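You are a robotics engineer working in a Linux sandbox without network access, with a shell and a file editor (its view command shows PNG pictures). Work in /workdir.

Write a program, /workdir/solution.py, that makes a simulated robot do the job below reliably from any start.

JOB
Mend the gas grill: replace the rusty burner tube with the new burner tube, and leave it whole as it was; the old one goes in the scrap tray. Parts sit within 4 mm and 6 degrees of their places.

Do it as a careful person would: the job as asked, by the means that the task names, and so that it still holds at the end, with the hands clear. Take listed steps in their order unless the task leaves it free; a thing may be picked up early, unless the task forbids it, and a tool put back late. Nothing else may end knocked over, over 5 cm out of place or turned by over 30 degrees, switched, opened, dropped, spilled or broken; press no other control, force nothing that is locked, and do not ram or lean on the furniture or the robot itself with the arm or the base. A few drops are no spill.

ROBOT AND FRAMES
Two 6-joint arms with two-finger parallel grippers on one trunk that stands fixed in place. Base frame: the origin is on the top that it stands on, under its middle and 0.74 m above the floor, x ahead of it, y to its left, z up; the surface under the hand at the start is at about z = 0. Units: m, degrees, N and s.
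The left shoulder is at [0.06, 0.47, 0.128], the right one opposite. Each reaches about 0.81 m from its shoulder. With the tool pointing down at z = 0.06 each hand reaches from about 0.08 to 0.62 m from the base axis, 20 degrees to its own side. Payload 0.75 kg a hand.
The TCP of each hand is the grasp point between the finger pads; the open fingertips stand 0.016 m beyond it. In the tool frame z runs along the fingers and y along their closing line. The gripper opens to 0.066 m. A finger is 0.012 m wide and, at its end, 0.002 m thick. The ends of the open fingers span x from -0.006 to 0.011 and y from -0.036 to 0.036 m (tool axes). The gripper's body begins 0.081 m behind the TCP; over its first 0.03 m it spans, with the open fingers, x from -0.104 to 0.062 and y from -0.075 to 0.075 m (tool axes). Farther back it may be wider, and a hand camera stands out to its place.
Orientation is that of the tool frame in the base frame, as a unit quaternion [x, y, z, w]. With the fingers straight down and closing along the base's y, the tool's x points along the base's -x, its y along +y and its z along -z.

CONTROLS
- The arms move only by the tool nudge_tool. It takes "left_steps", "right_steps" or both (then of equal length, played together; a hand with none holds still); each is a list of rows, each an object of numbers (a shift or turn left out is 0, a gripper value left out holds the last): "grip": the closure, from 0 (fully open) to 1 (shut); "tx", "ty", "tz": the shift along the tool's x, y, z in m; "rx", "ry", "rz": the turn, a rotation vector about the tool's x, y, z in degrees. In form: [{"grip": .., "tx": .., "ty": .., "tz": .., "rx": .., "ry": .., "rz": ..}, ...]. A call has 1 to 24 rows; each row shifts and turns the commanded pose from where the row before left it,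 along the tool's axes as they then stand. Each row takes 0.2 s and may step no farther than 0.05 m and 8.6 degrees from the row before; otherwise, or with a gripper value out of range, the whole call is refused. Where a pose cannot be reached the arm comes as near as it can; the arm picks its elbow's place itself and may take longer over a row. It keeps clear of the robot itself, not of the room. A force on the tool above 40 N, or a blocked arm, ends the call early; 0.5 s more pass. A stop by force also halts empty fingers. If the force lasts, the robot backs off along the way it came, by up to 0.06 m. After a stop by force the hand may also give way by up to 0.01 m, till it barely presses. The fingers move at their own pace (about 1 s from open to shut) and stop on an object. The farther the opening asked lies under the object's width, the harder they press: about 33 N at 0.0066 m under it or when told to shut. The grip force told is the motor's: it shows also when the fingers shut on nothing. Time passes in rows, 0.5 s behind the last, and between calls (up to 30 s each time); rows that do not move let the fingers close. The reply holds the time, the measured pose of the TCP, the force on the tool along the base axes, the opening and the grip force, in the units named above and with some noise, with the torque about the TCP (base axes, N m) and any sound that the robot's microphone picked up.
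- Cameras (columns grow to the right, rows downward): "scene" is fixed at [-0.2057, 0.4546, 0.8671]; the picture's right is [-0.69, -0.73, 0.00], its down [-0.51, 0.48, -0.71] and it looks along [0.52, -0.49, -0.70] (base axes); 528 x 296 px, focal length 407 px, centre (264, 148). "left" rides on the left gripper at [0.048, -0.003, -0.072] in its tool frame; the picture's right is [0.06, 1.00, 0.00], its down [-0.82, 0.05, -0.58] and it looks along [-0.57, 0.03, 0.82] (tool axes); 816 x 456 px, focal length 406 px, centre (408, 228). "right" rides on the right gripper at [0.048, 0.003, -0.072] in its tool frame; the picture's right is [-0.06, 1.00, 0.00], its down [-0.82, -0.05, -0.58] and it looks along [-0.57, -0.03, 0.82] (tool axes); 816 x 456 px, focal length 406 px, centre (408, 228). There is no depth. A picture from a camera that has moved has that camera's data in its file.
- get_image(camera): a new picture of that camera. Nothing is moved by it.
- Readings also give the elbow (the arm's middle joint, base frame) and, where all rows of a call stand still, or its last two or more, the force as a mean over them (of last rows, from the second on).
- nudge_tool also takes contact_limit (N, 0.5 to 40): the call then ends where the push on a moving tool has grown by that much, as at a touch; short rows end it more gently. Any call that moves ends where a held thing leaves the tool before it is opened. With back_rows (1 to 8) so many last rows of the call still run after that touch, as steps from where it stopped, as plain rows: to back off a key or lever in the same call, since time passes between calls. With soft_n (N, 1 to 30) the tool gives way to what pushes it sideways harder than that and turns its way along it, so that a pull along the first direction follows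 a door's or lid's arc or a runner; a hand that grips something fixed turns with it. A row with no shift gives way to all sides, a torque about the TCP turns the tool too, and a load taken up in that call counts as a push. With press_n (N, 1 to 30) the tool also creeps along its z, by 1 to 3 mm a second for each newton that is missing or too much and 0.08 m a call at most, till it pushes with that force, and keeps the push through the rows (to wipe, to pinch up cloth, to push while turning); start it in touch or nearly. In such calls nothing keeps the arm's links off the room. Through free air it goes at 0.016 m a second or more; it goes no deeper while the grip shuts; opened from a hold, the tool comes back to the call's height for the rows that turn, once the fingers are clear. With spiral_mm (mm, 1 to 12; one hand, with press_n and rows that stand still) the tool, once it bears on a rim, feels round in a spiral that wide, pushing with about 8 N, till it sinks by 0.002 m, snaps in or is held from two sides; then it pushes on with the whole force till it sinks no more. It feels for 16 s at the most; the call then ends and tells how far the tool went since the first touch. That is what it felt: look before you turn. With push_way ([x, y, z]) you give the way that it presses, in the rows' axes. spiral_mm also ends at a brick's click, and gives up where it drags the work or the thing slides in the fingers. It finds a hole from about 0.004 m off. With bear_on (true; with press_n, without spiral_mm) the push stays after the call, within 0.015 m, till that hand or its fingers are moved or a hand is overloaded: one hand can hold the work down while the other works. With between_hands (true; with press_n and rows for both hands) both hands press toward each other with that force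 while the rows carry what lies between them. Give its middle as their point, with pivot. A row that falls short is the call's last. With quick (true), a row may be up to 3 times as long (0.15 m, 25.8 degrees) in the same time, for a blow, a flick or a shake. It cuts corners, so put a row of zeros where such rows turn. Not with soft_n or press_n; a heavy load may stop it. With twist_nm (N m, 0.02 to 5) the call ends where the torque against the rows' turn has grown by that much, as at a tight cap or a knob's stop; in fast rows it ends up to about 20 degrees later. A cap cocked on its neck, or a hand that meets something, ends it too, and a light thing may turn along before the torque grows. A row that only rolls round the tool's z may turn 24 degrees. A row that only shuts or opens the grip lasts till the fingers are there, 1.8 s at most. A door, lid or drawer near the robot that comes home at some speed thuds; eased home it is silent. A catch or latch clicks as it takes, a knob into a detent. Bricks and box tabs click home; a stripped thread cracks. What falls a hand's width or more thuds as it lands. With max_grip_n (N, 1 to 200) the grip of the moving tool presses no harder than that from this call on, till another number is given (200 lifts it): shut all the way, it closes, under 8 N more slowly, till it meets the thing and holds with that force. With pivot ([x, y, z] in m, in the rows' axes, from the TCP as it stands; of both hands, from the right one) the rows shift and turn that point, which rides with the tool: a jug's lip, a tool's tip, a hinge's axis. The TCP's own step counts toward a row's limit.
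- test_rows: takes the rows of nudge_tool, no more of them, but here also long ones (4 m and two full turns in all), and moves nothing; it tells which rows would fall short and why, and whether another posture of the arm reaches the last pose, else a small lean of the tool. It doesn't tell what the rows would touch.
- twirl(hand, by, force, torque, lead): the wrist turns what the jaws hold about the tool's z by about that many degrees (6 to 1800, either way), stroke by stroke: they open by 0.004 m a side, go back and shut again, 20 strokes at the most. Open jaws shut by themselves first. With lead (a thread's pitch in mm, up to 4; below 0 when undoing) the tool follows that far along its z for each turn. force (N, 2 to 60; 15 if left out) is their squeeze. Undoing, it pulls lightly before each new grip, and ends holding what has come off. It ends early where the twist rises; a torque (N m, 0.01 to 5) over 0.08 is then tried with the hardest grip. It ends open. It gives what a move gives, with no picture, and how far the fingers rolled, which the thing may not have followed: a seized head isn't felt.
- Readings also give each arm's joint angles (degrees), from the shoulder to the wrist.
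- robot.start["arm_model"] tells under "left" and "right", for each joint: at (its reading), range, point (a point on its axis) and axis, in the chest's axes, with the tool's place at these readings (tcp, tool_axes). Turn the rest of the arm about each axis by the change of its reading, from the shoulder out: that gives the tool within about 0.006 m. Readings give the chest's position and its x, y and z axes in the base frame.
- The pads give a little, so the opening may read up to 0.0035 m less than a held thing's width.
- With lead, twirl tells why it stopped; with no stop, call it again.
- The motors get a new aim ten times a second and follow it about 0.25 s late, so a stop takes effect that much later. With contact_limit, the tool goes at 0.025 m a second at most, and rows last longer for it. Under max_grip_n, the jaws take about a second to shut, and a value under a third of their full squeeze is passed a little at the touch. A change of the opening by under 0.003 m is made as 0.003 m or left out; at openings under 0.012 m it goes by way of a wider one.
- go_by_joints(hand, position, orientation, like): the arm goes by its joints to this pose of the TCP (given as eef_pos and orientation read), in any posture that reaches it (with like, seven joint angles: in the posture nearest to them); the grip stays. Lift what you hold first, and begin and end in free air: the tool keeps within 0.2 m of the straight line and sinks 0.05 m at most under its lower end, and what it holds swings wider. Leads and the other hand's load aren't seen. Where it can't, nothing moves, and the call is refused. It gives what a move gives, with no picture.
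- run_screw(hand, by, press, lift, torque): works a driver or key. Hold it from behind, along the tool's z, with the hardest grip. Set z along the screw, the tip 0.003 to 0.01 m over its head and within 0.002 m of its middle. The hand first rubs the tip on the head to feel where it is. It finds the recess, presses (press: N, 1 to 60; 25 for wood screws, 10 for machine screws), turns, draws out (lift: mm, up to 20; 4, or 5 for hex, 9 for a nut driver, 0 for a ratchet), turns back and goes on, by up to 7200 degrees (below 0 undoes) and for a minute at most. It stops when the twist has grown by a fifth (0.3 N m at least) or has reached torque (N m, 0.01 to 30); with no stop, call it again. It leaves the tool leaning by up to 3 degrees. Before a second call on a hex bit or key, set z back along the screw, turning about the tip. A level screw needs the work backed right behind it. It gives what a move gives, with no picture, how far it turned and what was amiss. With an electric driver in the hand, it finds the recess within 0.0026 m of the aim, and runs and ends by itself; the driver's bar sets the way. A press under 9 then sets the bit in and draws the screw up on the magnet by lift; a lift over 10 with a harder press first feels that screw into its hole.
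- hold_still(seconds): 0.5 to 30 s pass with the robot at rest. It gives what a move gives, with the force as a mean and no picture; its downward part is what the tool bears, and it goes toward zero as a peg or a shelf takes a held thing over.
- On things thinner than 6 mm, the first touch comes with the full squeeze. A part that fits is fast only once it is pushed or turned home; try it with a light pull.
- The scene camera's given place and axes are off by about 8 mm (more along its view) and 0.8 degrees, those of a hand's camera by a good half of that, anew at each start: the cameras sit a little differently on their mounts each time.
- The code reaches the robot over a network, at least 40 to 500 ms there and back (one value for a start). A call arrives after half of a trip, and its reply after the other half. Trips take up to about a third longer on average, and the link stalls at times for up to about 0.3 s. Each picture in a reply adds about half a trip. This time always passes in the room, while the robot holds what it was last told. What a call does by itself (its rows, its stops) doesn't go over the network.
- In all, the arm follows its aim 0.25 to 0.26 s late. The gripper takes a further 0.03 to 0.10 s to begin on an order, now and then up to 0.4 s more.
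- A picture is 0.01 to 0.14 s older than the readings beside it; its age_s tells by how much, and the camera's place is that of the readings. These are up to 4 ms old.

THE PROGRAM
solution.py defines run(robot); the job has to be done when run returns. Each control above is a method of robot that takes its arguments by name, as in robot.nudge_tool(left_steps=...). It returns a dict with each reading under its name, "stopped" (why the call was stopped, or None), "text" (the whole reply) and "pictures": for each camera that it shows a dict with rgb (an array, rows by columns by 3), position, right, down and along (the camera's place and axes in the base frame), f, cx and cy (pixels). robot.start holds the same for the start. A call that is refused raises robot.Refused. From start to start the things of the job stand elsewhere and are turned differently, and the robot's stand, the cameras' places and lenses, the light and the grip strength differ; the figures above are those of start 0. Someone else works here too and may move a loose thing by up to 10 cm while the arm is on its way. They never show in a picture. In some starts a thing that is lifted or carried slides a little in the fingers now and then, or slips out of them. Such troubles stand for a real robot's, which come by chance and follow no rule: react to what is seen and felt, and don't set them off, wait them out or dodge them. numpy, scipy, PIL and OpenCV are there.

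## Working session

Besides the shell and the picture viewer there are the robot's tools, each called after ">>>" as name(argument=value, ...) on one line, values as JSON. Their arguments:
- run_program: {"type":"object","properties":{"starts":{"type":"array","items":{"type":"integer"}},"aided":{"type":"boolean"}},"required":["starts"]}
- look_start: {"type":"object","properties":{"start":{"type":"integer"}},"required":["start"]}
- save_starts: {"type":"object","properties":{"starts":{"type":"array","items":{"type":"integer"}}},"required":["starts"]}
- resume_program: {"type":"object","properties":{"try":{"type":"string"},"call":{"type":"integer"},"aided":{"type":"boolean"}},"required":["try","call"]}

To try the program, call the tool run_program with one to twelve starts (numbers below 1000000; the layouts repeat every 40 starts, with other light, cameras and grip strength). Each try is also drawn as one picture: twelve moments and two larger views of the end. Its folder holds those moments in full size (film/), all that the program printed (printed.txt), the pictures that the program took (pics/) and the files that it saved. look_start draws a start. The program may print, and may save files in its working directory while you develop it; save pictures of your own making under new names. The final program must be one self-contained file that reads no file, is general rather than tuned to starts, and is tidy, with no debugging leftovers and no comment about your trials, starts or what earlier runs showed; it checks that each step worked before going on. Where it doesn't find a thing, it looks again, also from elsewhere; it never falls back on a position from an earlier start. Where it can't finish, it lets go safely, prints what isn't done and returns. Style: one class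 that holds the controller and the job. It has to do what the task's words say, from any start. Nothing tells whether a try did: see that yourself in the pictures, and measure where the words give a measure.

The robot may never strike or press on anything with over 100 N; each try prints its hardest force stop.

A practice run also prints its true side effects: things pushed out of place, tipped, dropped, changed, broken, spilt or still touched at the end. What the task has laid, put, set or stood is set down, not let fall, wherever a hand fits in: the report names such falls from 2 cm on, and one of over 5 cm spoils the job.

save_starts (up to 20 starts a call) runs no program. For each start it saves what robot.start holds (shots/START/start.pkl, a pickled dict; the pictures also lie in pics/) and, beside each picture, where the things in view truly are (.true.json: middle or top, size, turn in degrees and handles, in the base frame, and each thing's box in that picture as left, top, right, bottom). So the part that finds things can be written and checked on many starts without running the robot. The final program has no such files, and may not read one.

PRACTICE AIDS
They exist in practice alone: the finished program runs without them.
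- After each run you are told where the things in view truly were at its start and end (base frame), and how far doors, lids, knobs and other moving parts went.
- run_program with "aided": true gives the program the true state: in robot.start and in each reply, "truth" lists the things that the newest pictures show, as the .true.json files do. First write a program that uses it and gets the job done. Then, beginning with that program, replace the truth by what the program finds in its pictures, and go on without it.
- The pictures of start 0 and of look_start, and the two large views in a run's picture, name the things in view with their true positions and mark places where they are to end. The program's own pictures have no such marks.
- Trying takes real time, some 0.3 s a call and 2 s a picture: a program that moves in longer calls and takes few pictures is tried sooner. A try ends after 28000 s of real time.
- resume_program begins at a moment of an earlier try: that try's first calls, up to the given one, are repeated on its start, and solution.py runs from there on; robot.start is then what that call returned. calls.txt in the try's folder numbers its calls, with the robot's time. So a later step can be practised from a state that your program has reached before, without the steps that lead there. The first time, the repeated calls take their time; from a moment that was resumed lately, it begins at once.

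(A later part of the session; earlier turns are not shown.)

```bash
cd /workdir; cat src/25_plan.py src/40_choose.py
```

```text
# ---------------------------------------------------------------- planning

LONGEST_REACH = 0.599
WIDEST_WAIST = 75.7
CARRY_HEIGHT = 0.146
STRAIGHT_RISE = 0.03
LEANS = (0, 4, 8, 12, 16, 20)
IMPOSSIBLE = 30
HANDOVER_COST = 2.5
MOST_SKEW = 6
SEAT, TABLE, TRAY, ASIDE, UPRIGHT = "seat", "table", "tray", "aside", "upright"
MAP_CENTRE, MAP_HALF, MAP_CELL = np.array([0.3, 0.0]), 0.8, 0.005
MAP_SHAPE = (2 * round(MAP_HALF / MAP_CELL) + 1,) * 2
MAP_LEVELS = (0.034, 0.114, 0.134)
WRIST_POINTS = np.array(list(product((-0.04, 0.04), (-0.04, 0.04), (-0.13, -0.2))))
WORKSPACE = (shift(0.4), (0.45, 0.67, 1))


def wrist_of(arm, tools):
    return tools[..., :3, 3] - WRIST_TO_TCP * tools[..., :3, 2] - arm.shoulder


def spare_swing(arm, wrist):
    """How far the arm may still swing toward the trunk."""
    bearing = np.degrees(np.arctan2(wrist[..., 1], wrist[..., 0]))
    return WIDEST_WAIST + arm.side * (bearing + arm.offset[0])


def within_reach(arm, pose):
    """The pose, shifted on its level as far as the arm's length and the trunk demand."""
    wrist = wrist_of(arm, pose)
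    radius = np.sqrt(max(LONGEST_REACH ** 2 - wrist[2] ** 2, 0.01))
    back = turn("z", arm.side * max(-spare_swing(arm, wrist), 0))[:2, :2]
    return shift(*back @ wrist[:2] * min(radius / norm(wrist[:2]), 1) - wrist[:2]) @ pose


def polar(arm, point):
    """Bearing and level distance of a point from a shoulder."""
    x, y = np.asarray(point)[:2] - arm.shoulder[:2]
    return np.degrees(np.arctan2(y, x)), np.hypot(x, y)


def arc(arm, start, goal):
    """Poses that swing round the shoulder, drawing in and rising early, reaching out late."""
    q0, q1 = inverse(arm, start), inverse(arm, goal)
    spin = (q0[0] - q1[0]) + (q1[5] - q0[5])
    rest = goal[:3, :3] @ start[:3, :3].T @ turn("z", -spin)[:3, :3]
    spin += np.degrees(np.arctan2(rest[1, 0] - rest[0, 1], rest[0, 0] + rest[1, 1]))
    lean = to_vector(inv(turn("z", spin) @ start) @ goal)[3:]
    (b0, r0), (b1, r1) = polar(arm, start[:3, 3]), polar(arm, goal[:3, 3])
    z0, z1 = start[2, 3], goal[2, 3]
    inner, upper = min(r0, r1, 0.55 - 0.003 * min(abs(b1 - b0), 50)), max(z0, z1)
    length = np.radians(abs(b1 - b0)) * inner + 1.5 * (r0 + r1 - 2 * inner + abs(z1 - z0))
    count = 2 + int(max(length / 0.022, (abs(spin) + np.degrees(norm(lean))) / 4.2))
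    poses = []
    for t in np.sin(np.arange(1, count) / count * np.pi / 2) ** 2:
        early, late = (1 - t) ** 3, t ** 3
        pose = turn("z", t * spin) @ start @ from_vector(np.r_[0, 0, 0, t * lean])
        pose[:3, 3] = (flat(*arm.shoulder[:2], b0 + t * (b1 - b0))
                       @ shift(inner + early * (r0 - inner) + late * (r1 - inner), 0,
                               upper + early * (z0 - upper) + late * (z1 - upper)))[:3, 3]
        poses.append(within_reach(arm, pose))
    return np.array(poses + [goal])


def lifted(arm, part, poses, lean, rise=None):
    """The part on its way up from poses, by default at the height where it is carried.

    Once free of its seat it is brought level, moves midway between the walls and leans, so that
    the wrist comes nearer to the shoulder.
    """
    top = np.maximum(CARRY_HEIGHT - poses[..., 2, 3], STRAIGHT_RISE + 0.01)
    rise = top if rise is None else np.minimum(rise, top)
    free = np.clip((rise - STRAIGHT_RISE) / (top - STRAIGHT_RISE), 0, 1)
    slope = np.degrees(np.arcsin(poses[..., 2, 1]))
    poses = poses @ turn("y", -free * roll_of(poses)) @ turn("x", -free * slope)
    away = np.einsum("...i,...ij->...j", poses[..., :2, 3] - arm.shoulder[:2], poses[..., :2, :2])
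    angle = lean * free / norm(away, axis=-1)
    pitch, roll = np.clip(angle * away[..., 1], -10, 10), -angle * away[..., 0]
    dip = np.radians(part.size[1] * np.abs(pitch) + part.size[0] * np.abs(roll))
    middle = shift(0, np.interp(rise - STRAIGHT_RISE, (0, 0.02), (0, -part.offcentre)), part.size[2] / 2)
    return (shift(z=rise + dip) @ poses @ middle @ turn("x", pitch) @ turn("y", roll)
            @ shift(z=-part.size[2] / 2))


def stretch(arm, tools):
    """A cost that rises as the arm straightens or nears the trunk, and steeply where it cannot go."""
    wrist = wrist_of(arm, tools)
    reach, spare = norm(wrist, axis=-1), spare_swing(arm, wrist)
    return (np.maximum(10 * reach - 5, 0) ** 2 + 3000 * np.maximum(reach - LONGEST_REACH, 0)
            + np.maximum(1 - spare / 3, 0) / 2 + 30 * np.maximum(-spare, 0))


def lift_costs(arm, part, poses, grasps):
    """For each lean, pose and grasp, what it costs to lift the part."""
    return np.array([stretch(arm, lifted(arm, part, poses, lean)[..., None, :, :] @ grasps) + lean / 25
                     for lean in LEANS])


def gripper_points(spread):
    """Points on the fingers, the camera and the underside of the gripper, in the tool's frame."""
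    half = [(0.003, spread / 2 + 0.002, 0.016), (0.01, spread / 2 + 0.015, -0.015),
            (0, spread / 2 + 0.042, -0.05), (0.07, 0.022, -0.062), (0.062, 0.02, -0.081),
            (-0.104, 0.02, -0.081)] + [(x, 0.075, -0.077) for x in (-0.104, -0.05, 0.005, 0.062)]
    return np.vstack([half, np.array(half) * (1, -1, 1)])


def body_points(spread, behind):
    points = gripper_points(spread)
    return points[points[:, 2] < -behind]


def slanted(tool, poses):
    """The poses over a tool, shifted so that near it fingers that lean sideways follow their faces."""
    x, y, z = tool[:3, 1]
    aside = np.interp(poses[..., 2, 3] - tool[2, 3], (0, 0.03, 0.09), (0, 0.03, 0)) * z / (z * z - 1)
    return shift(aside * x, aside * y) @ poses


def cramping(grill, tools, spread):
    """What it costs for the hand to come near the walls of the open half of the grill."""
    tools = inv(grill @ shift(HALF_PITCH)) @ tools
    x, y, z = np.moveaxis(apply(tools, body_points(spread, 0)), -1, 0)
    room = np.maximum(z - RIM[2], np.minimum(0.08 - np.abs(x), 0.114 - np.abs(y))).min(-1)
    camera_low = np.abs(tools[..., 2, 0]) > 0.44
    return np.interp(room, (-0.003, 0, 0.002), (IMPOSSIBLE, 1, 0)) + IMPOSSIBLE * camera_low


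def righting(part):
    """The turn that takes a part past its next edge toward lying upright."""
    if len(part.turns) == 1:
        return -np.sign(part.roll) * 66
    roll = (part.roll + 180) % 360 - 180
    return np.sign(roll) * 55 - roll


def reluctance(part, arm):
    """For each grasp, how awkward it is; it is dearer for an arm that has failed with its like."""
    return part.awkward + sum(2.0 * ((part.grasps * grasp)[:, :3, :3].sum((1, 2)) > 2.97)
                              for failed, grasp in part.failures if failed is arm)


def map_cells(points):
    cells = np.round((points[..., :2] - MAP_CENTRE + MAP_HALF) / MAP_CELL).astype(np.int32)
    return np.clip(cells, 0, MAP_SHAPE[0] - 1)


def footprints(boxes, above=0.0):
    """A map of the table that is 1 under the boxes that stand taller than above."""
    covered = np.zeros(MAP_SHAPE, np.uint8)
    for pose, size in boxes:
        corners = apply(pose, box_corners(size))
        if corners[:, 2].max() > above:
            cv2.fillConvexPoly(covered, cv2.convexHull(map_cells(corners)), 1)
    return covered


def bare_table(views, boxes):
    """A map of the table between the boxes, and beyond them where a view shows its plain colour."""
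    between = np.zeros(MAP_SHAPE, np.uint8)
    corners = [apply(pose, box_corners(np.add(size, 0.02))) for pose, size in boxes]
    cv2.fillConvexPoly(between, cv2.convexHull(map_cells(np.vstack(corners))), 1)
    x, y = np.meshgrid(*(np.linspace(c - MAP_HALF, c + MAP_HALF, MAP_SHAPE[0]) for c in MAP_CENTRE))
    bare, square = between.copy(), np.ones((5, 5))
    for view in views:
        for points in corners[len(ROBOT_BOXES):]:
            hide(view, points)
        rgb, shown = top_view(view, MAP_CENTRE, MAP_HALF, 0, MAP_CELL)
        r, g, b = np.moveaxis(np.log(cv2.medianBlur(rgb, 3) + 8.0), -1, 0)
        colour = np.dstack([g / 0.45, (r - g) / 0.05, (b - g) / 0.05])
        shown &= np.hypot(x - view.pose[0, 3], y - view.pose[1, 3]) < 0.5
        surely = shown & ((between > 0) | (np.hypot(x - view.pose[0, 3], y - view.pose[1, 3]) < 0.2))
        if surely.sum() > 200:
            plain = shown & (np.abs(colour - np.median(colour[surely], axis=0)).max(-1) < 1)
            bare |= cv2.morphologyEx(plain.astype(np.uint8), cv2.MORPH_OPEN, square)
    bare = cv2.erode(cv2.morphologyEx(bare, cv2.MORPH_CLOSE, square), np.ones((9, 9)))
    return (bare | between) & footprints([WORKSPACE]) > 0


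def crowding_map(boxes, bare):
    """For each level over the table, what it costs to be near the boxes or off the bare table."""
    doubtful = cv2.GaussianBlur(1 - bare.astype(np.float32), (0, 0), 0.015 / MAP_CELL)
    layers = []
    for level, weight in zip((0,) + MAP_LEVELS, (4, 2, 2, 1.5)):
        room = cv2.distanceTransform(1 - footprints(boxes, level), cv2.DIST_L2, 5) * MAP_CELL
        layers.append(np.interp(room, (0, 0.005, 0.012, 0.025, 0.05), (30, 6, 1.5, 0.4, 0))
                      + weight * doubtful ** 2)
    return np.array(layers)


def crowding(costs, points):
    cells = map_cells(points)
    met = costs[np.searchsorted(MAP_LEVELS, points[..., 2]), cells[..., 1], cells[..., 0]]
    return met.max(-1) + met.mean(-1)


def effort(arm, part, poses, grasps, costs):
    """For each pose and grasp, what it costs to take or set the part there.

    costs is a crowding map, or None within the grill.
    """
    tools = poses[:, None] @ grasps
    q = inverse(arm, tools)
    beyond = np.maximum(JOINT_LOW + 8 - q, q - JOINT_HIGH + 8).clip(0)
    beyond[..., 2] *= q[..., 2] > 90
    total = (stretch(arm, raised(tools, STRAIGHT_RISE)) + beyond.sum(-1) + (q[..., 5] / 250) ** 2
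             + lift_costs(arm, part, poses, grasps).min(0))
    if costs is None:
        return total + stretch(arm, tools)
    return total + crowding(costs, apply(tools, gripper_points(part.spread)))


def table_spots(part, arms, costs, count):
    """Roomy places for the part on the table that all these arms may reach, and their costs."""
    x, y = (a.ravel() for a in np.meshgrid(np.arange(0, 0.7, 0.015), np.arange(-0.7, 0.7, 0.015)))
    wrists = [wrist_of(arm, shift(x, y)) for arm in arms]
    radii = np.array([norm(wrist[:, :2], axis=1) for wrist in wrists])
    spare = np.array([spare_swing(arm, wrist) for arm, wrist in zip(arms, wrists)])
    remote = (np.maximum(10 * radii - 5, 0) ** 2 + np.maximum(-spare / 6, 0) ** 2).sum(0)
    near = (radii.min(0) > 0.25) & (remote < 5)
    poses = (shift(x[near], y[near])[:, None] @ turn("z", np.arange(0, 360, 15))).reshape(-1, 4, 4)
    crowded = crowding(costs, apply(poses, part.outline))
    luck = 2.5 * np.random.default_rng(0).random(len(poses))
    best = np.argsort(crowded + remote[near].repeat(24) + luck)[:count]
    return poses[best], crowded[best]


def over(container, size, pose):
    """Whether the middle of a thing lies within the outline of a container."""
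    return bool((np.abs((inv(container) @ pose)[:2, 3]) < size[:2]).all())


def best_lean(arm, part, pose, grasp):
    return LEANS[lift_costs(arm, part, pose, grasp[None]).argmin()]


def cheapest(arm, part, poses, grasps, total, costs, place):
    """Of the moves with the least total, the best one when its way through the air counts too."""
    ways = []
    for index in np.argsort(total, axis=None)[:120:8]:
        i, j = np.unravel_index(index, total.shape)
        if ways and total[i, j] > min(way.cost for way in ways):
            break
        path = arc(arm, *(lifted(arm, part, pose, best_lean(arm, part, pose, grasps[j])) @ grasps[j]
                          for pose in (part.pose, poses[i])))
        points = np.vstack([gripper_points(part.width), apply(inv(grasps[j]), part.outline)])
        ways.append(SimpleNamespace(cost=total[i, j] + crowding(costs, apply(path, points)).max(),
                                    arm=arm, grasp=grasps[j], goal=poses[i], place=place))
    return min(ways, key=lambda way: way.cost)


    # ------------------------------------------------------------ choosing a way

    def boxes(self, *leave_out, fittings=True):
        """What stands on the table, each thing as poses and sizes of boxes."""
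        names = [thing.name for thing in leave_out]
        things = [thing for thing in self.parts + [self.tray]
                  if thing.pose is not None and thing.name not in names]
        return (ROBOT_BOXES + [(self.grill, size) for size in GRILL_BOXES[:None if fittings else 1]]
                + [(thing.pose, thing.size) for thing in things])

    def surroundings(self, part, pose):
        """The crowding map for a hand that works on the part at pose; None within the grill.

        Low things are light, so at need a fingertip may nudge them aside.
        """
        if self.in_grill(pose):
            return None
        in_tray = over(self.tray.pose, self.tray.size, pose)
        costs = crowding_map(self.boxes(part, self.tray if in_tray else part), self.bare)
        costs[0] = np.minimum(costs[0], np.maximum(costs[1], 7))
        return costs

    def efforts(self, arm, part, poses):
        """For poses that lie near each other and all grasps, what it costs to take or set the part."""
        costs = self.surroundings(part, poses[0])
        total = effort(arm, part, poses, part.grasps, costs)
        if costs is None:
            return total + cramping(self.grill, poses[:, None] @ part.grasps, part.spread)
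        cells = map_cells(apply(poses, part.outline))
        covered = footprints([(self.grill, size) for size in GRILL_BOXES])[cells[..., 1], cells[..., 0]]
        return total + IMPOSSIBLE * (covered.any(-1) & (poses[:, 2, 3] < 0.03))[:, None]

    def takes(self, arm, part):
        """For each grasp, what it costs to take the part where it lies."""
        return self.efforts(arm, part, part.pose[None])[0] + reluctance(part, arm)

    def parking(self, arm, part, costs, count):
        """Places on the table and their costs; those ahead of the shoulder are out of the way."""
        poses, crowded = table_spots(part, [arm], costs, count)
        x, y = (poses[:, :2, 3] - arm.shoulder[:2]).T
        return poses, crowded + 4 * np.maximum(np.abs(y) - 0.05, 0) + 3 * np.maximum(x - 0.3, 0)

    def goals(self, arm, part, place, costs):
        """Poses that put the part in its place, and their costs for each grasp."""
        if place == TABLE:
            poses, extra = self.parking(arm, part, costs, 1000)
            return poses, effort(arm, part, poses, part.grasps, costs) + extra[:, None]
        if place == UPRIGHT:
            poses, extra = self.parking(arm, part, costs, 3000)
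            grasps = raised(rolled(righting(part)) @ part.grasps, sag(part, rolled(part.roll + righting(part))))
            too_low = apply(grasps, body_points(part.spread, 0.03))[..., 2].min(-1) < 0.014
            wrists = crowding(costs, apply(poses[:, None] @ grasps, WRIST_POINTS))
            return poses, effort(arm, part, poses, grasps, costs) + extra[:, None] + wrists + IMPOSSIBLE * too_low
        if place == SEAT:
            poses = (self.grill @ part.seat)[None]
            return poses, self.efforts(arm, part, poses)
        x, askew, yaw = np.array(list(product((-0.02, 0, 0.02), (-6, 0, 6), (0, 180)))).T
        poses = flattened(self.tray.pose) @ shift(x, 0, 0.004) @ turn("z", askew + yaw)
        return poses, self.efforts(arm, part, poses) + ((x / 0.02) ** 2 + (askew / 8) ** 2)[:, None]

    def plan(self, part, place):
        """The next move of the part: straight to its place, or to where it can be taken anew."""
        costs = crowding_map(self.boxes(part), self.bare)
        takes, sets, ways = {}, {}, []
        for arm in self.arms:
            takes[arm.name] = self.takes(arm, part)
            poses, sets[arm.name] = self.goals(arm, part, place, costs)
            ways.append(cheapest(arm, part, poses, part.grasps, takes[arm.name] + sets[arm.name],
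                                 costs, place))
        easiest = min(take.min() for take in takes.values())
        if easiest > 4 and abs(part.pose[2, 3]) < 0.01 and not self.lies_at(part, TRAY):
            drag = self.plan_drag(part)
            if drag.cost + HANDOVER_COST < easiest:
                return drag
        for first, second in product(self.arms, self.arms):
            onward = sets[second.name].min(0) + reluctance(part, second) + HANDOVER_COST
            if takes[first.name].min() + onward.min() + 1 < min(way.cost for way in ways):
                poses, extra = table_spots(part, (first, second), costs, 1500)
                extra += (effort(second, part, poses, part.grasps, costs) + onward).min(1)
                total = (takes[first.name] + effort(first, part, poses, part.grasps, costs)
                         + extra[:, None])
                ways.append(cheapest(first, part, poses, part.grasps, total, costs, TABLE))
        return min(ways, key=lambda way: way.cost)

    def plan_drag(self, part):
        """A grasp anywhere on the part, to slide it over the table to where it can be lifted."""
        costs = crowding_map(self.boxes(part), self.bare)
        x, y = np.array([(x, y) for x, y in product(np.arange(-5, 6) * 0.02, repeat=2)
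                         if 0.01 < np.hypot(x, y) < 0.11]).T
        poses = shift(x, y) @ part.pose
        extra = np.min([effort(arm, part, poses, part.grasps, costs) + reluctance(part, arm)
                        for arm in self.arms], axis=(0, 2))
        extra += (crowding(costs, apply(poses, part.outline)) + 10 * np.hypot(x, y)
                  + crowding(crowding_map(self.boxes(part, fittings=False), self.bare),
                             apply(shift(x / 2, y / 2) @ part.pose, part.outline)) / 4)
        drags = np.array([shift(*handle) @ grasp for handle in part.handles for grasp in part.grasps])
        awkward = (np.resize(part.awkward, len(drags)) / 2 + 10 * norm(drags[:, :2, 3], axis=1)
                   + IMPOSSIBLE * (np.abs(drags[:, 1, 3]) > 0.105))
        ways = []
        for arm in self.arms:
            total = effort(arm, part, np.array([part.pose, *poses]), drags, costs)
            total = (total[0] + total[1:]) / 2 + awkward + extra[:, None]
            i, j = np.unravel_index(total.argmin(), total.shape)
            ways.append(SimpleNamespace(cost=total[i, j], arm=arm, grasp=drags[j], goal=poses[i],
                                        place=ASIDE))
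        return min(ways, key=lambda way: way.cost)

    def plan_retreat(self, part):
        """A way to the table for a part that is in the hand already."""
        arm, grasps = part.way.arm, part.way.grasp[None]
        costs = crowding_map(self.boxes(part), self.bare)
        poses, extra = self.parking(arm, part, costs, 20000)
        total = effort(arm, part, poses, grasps, costs) + extra[:, None]
        return cheapest(arm, part, poses, grasps, total, costs, TABLE)

    def choose(self, part, place):
        """Pick the grip that suits how the part lies, and plan its next move toward the place."""
        def ease(grip):
            trial = SimpleNamespace(**{**vars(part), **grip})
            return min(self.takes(arm, trial).min() for arm in self.arms)

        if part is self.grate:
            on_twin = self.in_grill(part.pose) and (inv(self.grill) @ part.pose)[0, 3] < 0.03
            vars(part).update(bar_grip(0.006 if on_twin else 0.012))
        if part is self.shield:
            vars(part).update(eave_grip(part.roll) if part.roll else min(rail_grip(), plate_grip(), key=ease))
        if part.roll and (place == SEAT or part is self.shield):
            return self.plan(part, UPRIGHT)
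        return self.plan(part, place if part.seats else TABLE)

    @staticmethod
    def shun(part):
        part.failures.append((part.way.arm, part.way.grasp))
```

```bash
cd /workdir; cat src/30_control.py src/35_find.py
```

```text
# ---------------------------------------------------------------- the controller and the job

GRILL_VIEWS = ((0.30, 0, 5), (0.24, 60, 0), (0.25, -60, 0), (0.22, 0, 22),
               (0.27, 30, 10), (0.27, -30, 10), (0.22, 0, 0))
PUSH = np.array([1, 2, 3, 4, 5, 6, 7, 8, 9, 9, 8, 7, 6, 5, 4, 3]) / 1000
ROW_KEYS = ("tx", "ty", "tz", "rx", "ry", "rz")


class Lost(Exception):
    """The part is no longer in the fingers."""


class Stuck(Exception):
    """The job cannot go on."""


class GrillRepair:
    """Drives both arms through the repair, guided by the cameras."""

    def __init__(self, robot):
        self.robot = robot
        self.reply = robot.start
        self.fresh = True
        self.arms = self.left, self.right = make_arm("left"), make_arm("right")
        for arm in self.arms:
            camera = make_view(robot.start["pictures"][arm.name]).pose
            arm.eye = arm.stated_eye = inv(read_pose(robot.start, arm)) @ camera
        self.grill, self.grill_seen = None, True
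        self.bare = np.zeros(MAP_SHAPE, bool)
        self.tray = make_tray()
        self.grate, self.shield = make_grate(), make_shield()
        self.old, self.new = make_tube("rusty tube", RUST), make_tube("new tube", STEEL)
        self.parts = [self.grate, self.shield, self.old, self.new]
        self.todo = [(self.grate, TABLE), (self.shield, TABLE), (self.old, TRAY), (self.new, SEAT),
                     (self.shield, SEAT), (self.grate, SEAT)]

    # ------------------------------------------------------------ moving

    def joints(self, arm):
        """The joints' readings; those of the right arm count in mirror image."""
        angles = np.array(self.reply[arm.name + "_joint angles"])[[0, 1, 3, 4, 5, 6]]
        return angles * (arm.side, 1, 1, arm.side, 1, arm.side)

    def tool(self, arm):
        """Where the TCP truly is."""
        return forward(arm, inverse(arm, read_pose(self.reply, arm)) + arm.offset)

    def opening(self, arm):
        return self.reply[arm.name + "_opening"]

    def take_in(self, reply):
        """Keep a reply; what a joint has moved by is no longer lead of its command."""
        before = [self.joints(arm) for arm in self.arms]
        self.reply, self.fresh = reply, True
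        for arm, angles in zip(self.arms, before):
            arm.lead -= self.joints(arm) - angles

    def refresh(self):
        if not self.fresh:
            self.take_in(self.robot.hold_still(seconds=0.5))

    def follow(self, arm, poses, touching=False):
        """Lead the TCP through true poses; return whether the move ran to its end.

        Friction makes each joint trail its command by its play, so the command leads by as
        much. Lead and play are estimated from the free moves.
        """
        self.refresh()
        start = self.joints(arm)
        aims, side, mark = [start + arm.lead], np.zeros(6), start
        for q in inverse(arm, np.array(poses)) - arm.offset:
            moves = np.abs(q - mark) > 0.07
            side, mark = np.where(moves, np.sign(q - mark), side), np.where(moves, q, mark)
            aims.append(q + np.where(side, side * arm.play, 0.7 * np.clip(arm.lead, -arm.play, arm.play)))
        commanded = list(forward(arm, np.array(aims + aims[-1:])))
        rows = []
        for a, b in zip(commanded, commanded[1:]):
            v = to_vector(inv(a) @ b)
            parts = 1 + int(max(norm(v[:3]) / 0.045, norm(v[3:]) / 0.14))
            steps = [from_vector(v * k / parts) for k in range(parts + 1)]
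            for c, d in zip(steps, steps[1:]):
                v = to_vector(inv(c) @ d)
                rows.append(dict(zip(ROW_KEYS, np.r_[v[:3], np.degrees(v[3:])].tolist())))
        arm.lead = aims[-1] - start
        for batch in np.array_split(rows, 1 + (len(rows) - 1) // 24):
            self.take_in(self.robot.nudge_tool(**{arm.name + "_steps": list(batch)}))
            if self.reply["stopped"] or "short" in self.reply["text"]:
                arm.lead[:] = 0
                arm.doubt[:, 0, 0] = 1
                self.grill_seen &= "force" not in str(self.reply["stopped"])
                return False
        if not touching:
            self.learn_play(arm, side, self.joints(arm) - start)
        return True

    @staticmethod
    def learn_play(arm, side, travelled):
        """A Kalman step for each joint: one that has been moving leads by just its play."""
        for j, doubt in enumerate(arm.doubt):
            doubt += np.diag([0.03 ** 2 + (0.02 * np.abs(travelled).max()) ** 2, 0.01 ** 2])
            if side[j] * travelled[j] > 0.15 or side[j] * arm.lead[j] > arm.play[j]:
                slope = np.array([1, -side[j]])
                gain = doubt @ slope / (slope @ doubt @ slope + 0.15 ** 2)
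                change = gain * (arm.lead[j] - side[j] * arm.play[j])
                arm.lead[j] -= change[0]
                arm.play[j] = np.clip(arm.play[j] - change[1], 0.4 * USUAL_PLAY[j], 1.6 * USUAL_PLAY[j])
                doubt -= np.outer(gain, slope @ doubt)

    def glide(self, arm, goal, step=0.004, touching=False):
        """Go to goal in a straight line."""
        self.refresh()
        start = self.tool(arm)
        v = to_vector(inv(start) @ goal)
        count = 2 + int(max(norm(v[:3]) / step, np.degrees(norm(v[3:])) / 3))
        return self.follow(arm, [start @ from_vector(v * k / count) for k in range(1, count + 1)],
                           touching)

    def settle(self, arm, goal, level=0.0007, height=0.0015):
        """Glide to goal and correct until the TCP is within the given distances of it."""
        for _ in range(6):
            if not self.glide(arm, goal):
                return False
            miss = self.tool(arm)[:3, 3] - goal[:3, 3]
            if norm(miss[:2]) < level and abs(miss[2]) < height and gap(self.tool(arm), goal)[1] < 0.5:
                break
        return True

    def swing(self, arm, goal):
        self.refresh()
        return self.follow(arm, arc(arm, self.tool(arm), goal))

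    def set_opening(self, arm, opening):
        row = {"grip": float(np.clip(1 - opening / FULL_OPENING, 0, 1))}
        self.take_in(self.robot.nudge_tool(**{arm.name + "_steps": [row]}))

    def fold(self, arm, bearing=0.0, pitch=0.0):
        """Draw the arm in, high over the table; bearing counts toward the other arm."""
        goal = (flat(*arm.shoulder[:2], -bearing * arm.side)
                @ shift(0.22, 0, 0.29) @ pointing_down(0, pitch))
        distance, angle = gap(self.tool(arm), goal)
        if distance > 0.03 or angle > 8:
            self.swing(arm, goal)

    def make_room(self, arm):
        self.fold(self.right if arm is self.left else self.left)

    def nearer_arm(self, y):
        return self.left if y > 0 else self.right

    # ------------------------------------------------------------ looking

    def picture(self, camera):
        self.fresh = False
        return make_view(self.robot.get_image(camera=camera)["pictures"][camera])

    def look(self, arm):
        """A new view from a hand, with the camera's true pose and the fingers marked as hidden."""
        view = self.picture(arm.name)
        view.arm, view.joints = arm, inverse(arm, view.pose @ inv(arm.stated_eye))
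        self.place_view(view)
        hide_fingers(view, self.opening(arm))
        return view

    def look_at(self, arm, target, height, around=0.0, pitch=0.0):
        self.make_room(arm)
        self.swing(arm, self.viewpoint(arm, np.array(target), height, around, pitch))
        return self.look(arm)

    @staticmethod
    def place_view(view):
        view.tool = forward(view.arm, view.joints + view.arm.offset)
        view.pose = view.tool @ view.arm.eye

    @staticmethod
    def viewpoint(arm, target, height, around, pitch):
        """A TCP pose at the given height whose camera has the target before it."""
        ahead = (height + 0.072 - target[2]) * np.tan(np.radians(27 + pitch)) - 0.048
        bearing, radius = polar(arm, target)
        place = flat(*target[:2], bearing + around) @ shift(-min(ahead, radius - 0.2), 0, height)
        for _ in range(3):
            x, y = target[:2] - place[:2, 3]
            facing = np.degrees(np.arctan2(y, x)) if ahead < radius - 0.2 else bearing + around
            place = within_reach(arm, shift(*place[:3, 3]) @ pointing_down(facing, pitch))
        return place

    # ------------------------------------------------------------ calibrating

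    def find_own_fingers(self, arm):
        """Learn from the outline of its fingers how a camera sits on the hand.

        A fit that is less than clear has to be confirmed before another background.
        """
        eyes = []
        for bearing, pitch in product((0, 25, -20, 50), (-12, 5)):
            self.fold(arm, bearing, pitch)
            view = self.look(arm)
            view.hidden[:] = 0
            result = best_fit(view, finger_edges(self.opening(arm)), view.tool, view.pose,
                              (0.005, 0.005, 0.009, 0.4, 0.4, 0.4), (30, 15, 8, 4, 3), 100)
            eye = inv(result.pose) @ view.pose
            if result.share > (0.66 if any(gap(eye, other)[0] < 0.0007 for other in eyes) else 0.86):
                arm.eye = eye
                return
            eyes.append(eye)
        raise Stuck(f"the {arm.name} camera does not make out its own fingers")

    def spy_grill(self):
        """A rough place of the grill, from the scene camera or else from a hand's."""
        view = self.picture("scene")
        poses = scan(view, WHOLE_GRILL[::3], 0, np.array([0.35, 0.0]), 0.4, np.arange(-180, 0, 3), 4,
                     cell=0.004, slack=0)
        result = max((fit(view, WHOLE_GRILL, p, p, (0.01, 0.01, 0.008, 0.8, 0.8, 3), (3, 2, 2))
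                      for p in poses), key=lambda r: r.merit)
        if result.share > 0.3:
            return flattened(result.pose)
        for y in (0.1, -0.1, 0.35, -0.35):
            view = self.look_at(self.nearer_arm(y), (0.35, y, RIM[2]), 0.3)
            pose = sight_grill(view, WHOLE_GRILL, flat(0.35, y, -90))
            if pose is not None:
                return flattened(pose)
        raise Stuck("the grill is nowhere to be seen")

    def solve_calibration(self, sightings, eyes):
        """Fit the joints' offsets, the cameras' mounts and the grill's place to the sightings."""
        scale = np.r_[[0.001] * 3, np.radians([0.25] * 3)]
        mount = np.r_[[0.0007] * 3, np.radians([0.25] * 3)]

        def misses(v):
            grill = flat(*v[24:])
            return np.array([
                to_vector(inv(grill @ inv(seen)) @ forward(arm, q + v[12 * i:12 * i + 6])
                          @ eyes[i] @ from_vector(v[12 * i + 6:12 * i + 12] * mount)) / scale
                for arm, q, seen in sightings for i in [int(arm is self.right)]])

        prior = np.tile([1 / 3] * 6 + [1] * 6, 2)
        v = least_squares(lambda v: np.r_[misses(v).ravel(), v[:24] * prior],
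                          np.r_[np.zeros(24), self.grill[:2, 3], yaw_of(self.grill)]).x
        for arm, eye, values in zip(self.arms, eyes, v[:24].reshape(2, 12)):
            arm.offset, arm.eye = values[:6], eye @ from_vector(values[6:] * mount)
        self.grill = flat(*v[24:])

    def calibrate(self):
        """Look at the grill from several sides with each hand, to learn the joints' errors."""
        for arm in self.arms:
            self.find_own_fingers(arm)
        eyes = [arm.eye for arm in self.arms]
        self.grill = self.spy_grill()
        views, sightings = [], []
        for arm in self.arms:
            count = 0
            for height, around, pitch in GRILL_VIEWS:
                view = self.look_at(arm, raised(self.grill, RIM[2])[:3, 3], height, around, pitch)
                pose = sight_grill(view, WHOLE_GRILL, self.grill)
                if pose is not None:
                    self.grill = self.grill if views else flattened(pose)
                    views.append(view)
                    sightings.append((arm, view.joints, inv(view.pose) @ pose))
                    self.solve_calibration(sightings, eyes)
                    count += 1
                if count == 4:
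                    break
            if count < 2:
                raise Stuck(f"the {arm.name} camera does not make out the grill")
        for view in views:
            self.place_view(view)
        return views

    # ------------------------------------------------------------ finding things

    def survey(self, views):
        """Find the rusty side of the grill, the tray, the new tube and the bare table."""
        rust = [sum(rustiness(view, self.grill @ turn("z", yaw) @ self.old.seat).sum() for view in views)
                for yaw in (0, 180)]
        if max(rust) < 2 * min(rust) + 20:
            raise Stuck("no burner tube stands out as the rusty one")
        self.grill = self.grill @ turn("z", 180 * np.argmax(rust))
        for part in (self.grate, self.shield, self.old):
            part.pose, part.seen = self.grill @ part.seat, True
        around = []
        for arm in reversed(self.arms):
            self.make_room(arm)
            for bearing in (65, 25, -15):
                self.fold(arm, bearing, 6)
                around.append(self.look(arm))
        for thing in (self.tray, self.new):
            if not any(self.recognise(view, thing, (view.tool @ shift(-0.13, 0, 0.29))[:3, 3], 0.3)
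                       for view in around):
                self.search(thing)
        self.bare = bare_table(views + around, self.boxes())

    def in_grill(self, pose):
        return over(self.grill, RIM, pose)

    def looks_right(self, view, thing, result):
        """Whether a fit is good, and shows that very thing rather than its like."""
        pose, roll = levelled(thing, result.pose)
        strange = roll and not expected(thing, result.pose, (0.02, 10))
        if result.share + 0.18 * expected(thing, result.pose) < 0.6 or result.hits < (100 if strange else 38):
            return False
        if thing is self.tray:
            return share_of(yellowness(view, pose)) > 0.5
        if not possible(self.grill, thing, result.pose):
            return False
        if thing is self.new and strange and share_of(gleam(view, pose)) < 0.6:
            return False
        if thing is self.old or thing is self.new:
            return (len(colours_at(view, apply(pose, TUBE_ENDS))) > 0
                    and (share_of(rustiness(view, pose)) > 0.4) == (thing is self.old))
        return True

    def recognise(self, view, thing, centre, half, rolls=None):
        """Find a thing in a view, up to half from centre; keep its pose and tell if it was there."""
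        beside = SimpleNamespace(**{**vars(view), "hidden": view.hidden.copy()})
        hide(beside, apply(self.grill, box_corners(GRILL_BOXES[0])))
        poses, levels = [] if thing.pose is None else [thing.pose @ rolled(thing.roll)], [0, 0.015]
        if thing is not self.tray and norm(centre[:2] - self.grill[:2, 3]) < 0.25:
            poses += list(self.grill @ thing.seat @ turn("z", (0, 180)))
            levels[1:1] = thing.seat[2, 3], RIM[2]
        for z in levels:
            poses += guess_poses(view if z > 0.03 else beside, thing, z, centre, half,
                                 rolls or [resting(thing)])
            results = [track(view if self.in_grill(pose) else beside, thing, pose, pose,
                             (0.003, 0.003, 0.003, 1.5, 2, 1.5)) for pose in poses]
            poses, results = [], [result for result in results if self.looks_right(view, thing, result)]
            thing.seen = bool(results)
            if thing.seen:
                note_pose(thing, max(results, key=lambda r: r.merit + 8 * expected(thing, r.pose)).pose)
                break
        return thing.seen

    def locate(self, views, part, poses):
        """Keep the one of the poses that suits all the views best; tell if two of them bear it out."""
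        fits = [[track(view, part, pose, pose, (0.002, 0.003, 0.002, 1.5, 3, 1.5)) for view in views]
                for pose in poses]
        for results in sorted(fits, key=lambda results: -sum(r.merit for r in results)):
            results = [r for view, r in zip(views, results) if self.looks_right(view, part, r)]
            part.seen = len(results) > 1
            if part.seen:
                note_pose(part, max(results, key=lambda r: r.merit).pose)
                break
        return part.seen

    def search_round(self, thing):
        """Look from three sides where a thing was last; a part may have tumbled into any pose."""
        last, views, poses = thing.pose @ rolled(thing.roll), [], []
        target = np.r_[last[:2, 3], 0.1 * self.in_grill(last)]
        for around in (0, 55, -55):
            views.append(self.look_at(self.nearer_arm(target[1]), target, 0.24, around))
            if (thing is self.tray or not around) and self.recognise(views[-1], thing, target, 0.2, thing.rests):
                if thing is self.tray or expected(thing, last, (0.02, 10)):
                    return True
                poses.append(thing.pose @ rolled(thing.roll))
                note_pose(thing, last)
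        return thing is not self.tray and self.locate(
            views, thing, poses + guess_tumbled(views, self.grill, thing, last))

    def search(self, thing):
        """Look for a thing round where it was last, and then all over the table."""
        if thing.pose is not None and self.search_round(thing):
            return
        rolls = None if thing.pose is None else thing.rests
        for y, x in product((-0.15, -0.4, 0.15, 0.4), (0.4, 0.2)):
            target = np.array([x, y, 0.1 * self.in_grill(shift(x, y))])
            if self.recognise(self.look_at(self.nearer_arm(y), target, 0.24), thing, target, 0.2, rolls):
                return
        raise Stuck(f"the {thing.name} is nowhere to be seen")

    def search_grill(self):
        """Look whether the grill has been shifted; what lies in it has gone along."""
        for height, around, pitch in GRILL_VIEWS:
            view = self.look_at(self.nearer_arm(self.grill[1, 3]), raised(self.grill, RIM[2])[:3, 3],
                                height, around, pitch)
            pose = sight_grill(view, OTHER_HALF, self.grill)
            if pose is not None:
                pose = flattened(pose @ shift(z=RIM[2]))
                if np.greater(gap(pose, self.grill), (0.003, 0.7)).any():
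                    for part in self.parts:
                        if self.in_grill(part.pose):
                            part.pose = pose @ inv(self.grill) @ part.pose
                    self.grill = pose
                self.grill_seen = True
                return
        raise Stuck("the grill is no longer to be seen")

    def grill_stays(self, view):
        """Whether what shows of the grill past a held part is where it should be."""
        result = best_fit(view, OTHER_HALF, self.grill, raised(self.grill, RIM[2]),
                          (0.002, 0.002, 0.002, 0.4, 0.4, 0.5), reaches_for(view, view.tool, 0.004), 5)
        return result.share > 0.2

    def tray_stays(self, view):
        """Whether what shows of the tray past a held part is where it should be."""
        pose = self.tray.pose
        result = track(view, self.tray, pose, pose, (0.003, 0.003, 0.002, 1, 1, 1.5))
        return result.share > 0.4 and (~yellowness(view, result.pose)).sum() < 8

    def see_in_hand(self, part):
        """Measure how the part lies in the fingers; return the view, with the part as hidden."""
        view = self.look(part.way.arm)
        pose = track_in_hand(view, part)
        part.seen = pose is not None
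        if part.seen:
            hold(part, inv(view.tool) @ pose)
        part.pose = view.tool @ part.held
        for solid in part.solids:
            hide(view, apply(part.pose, solid))
        return view
```

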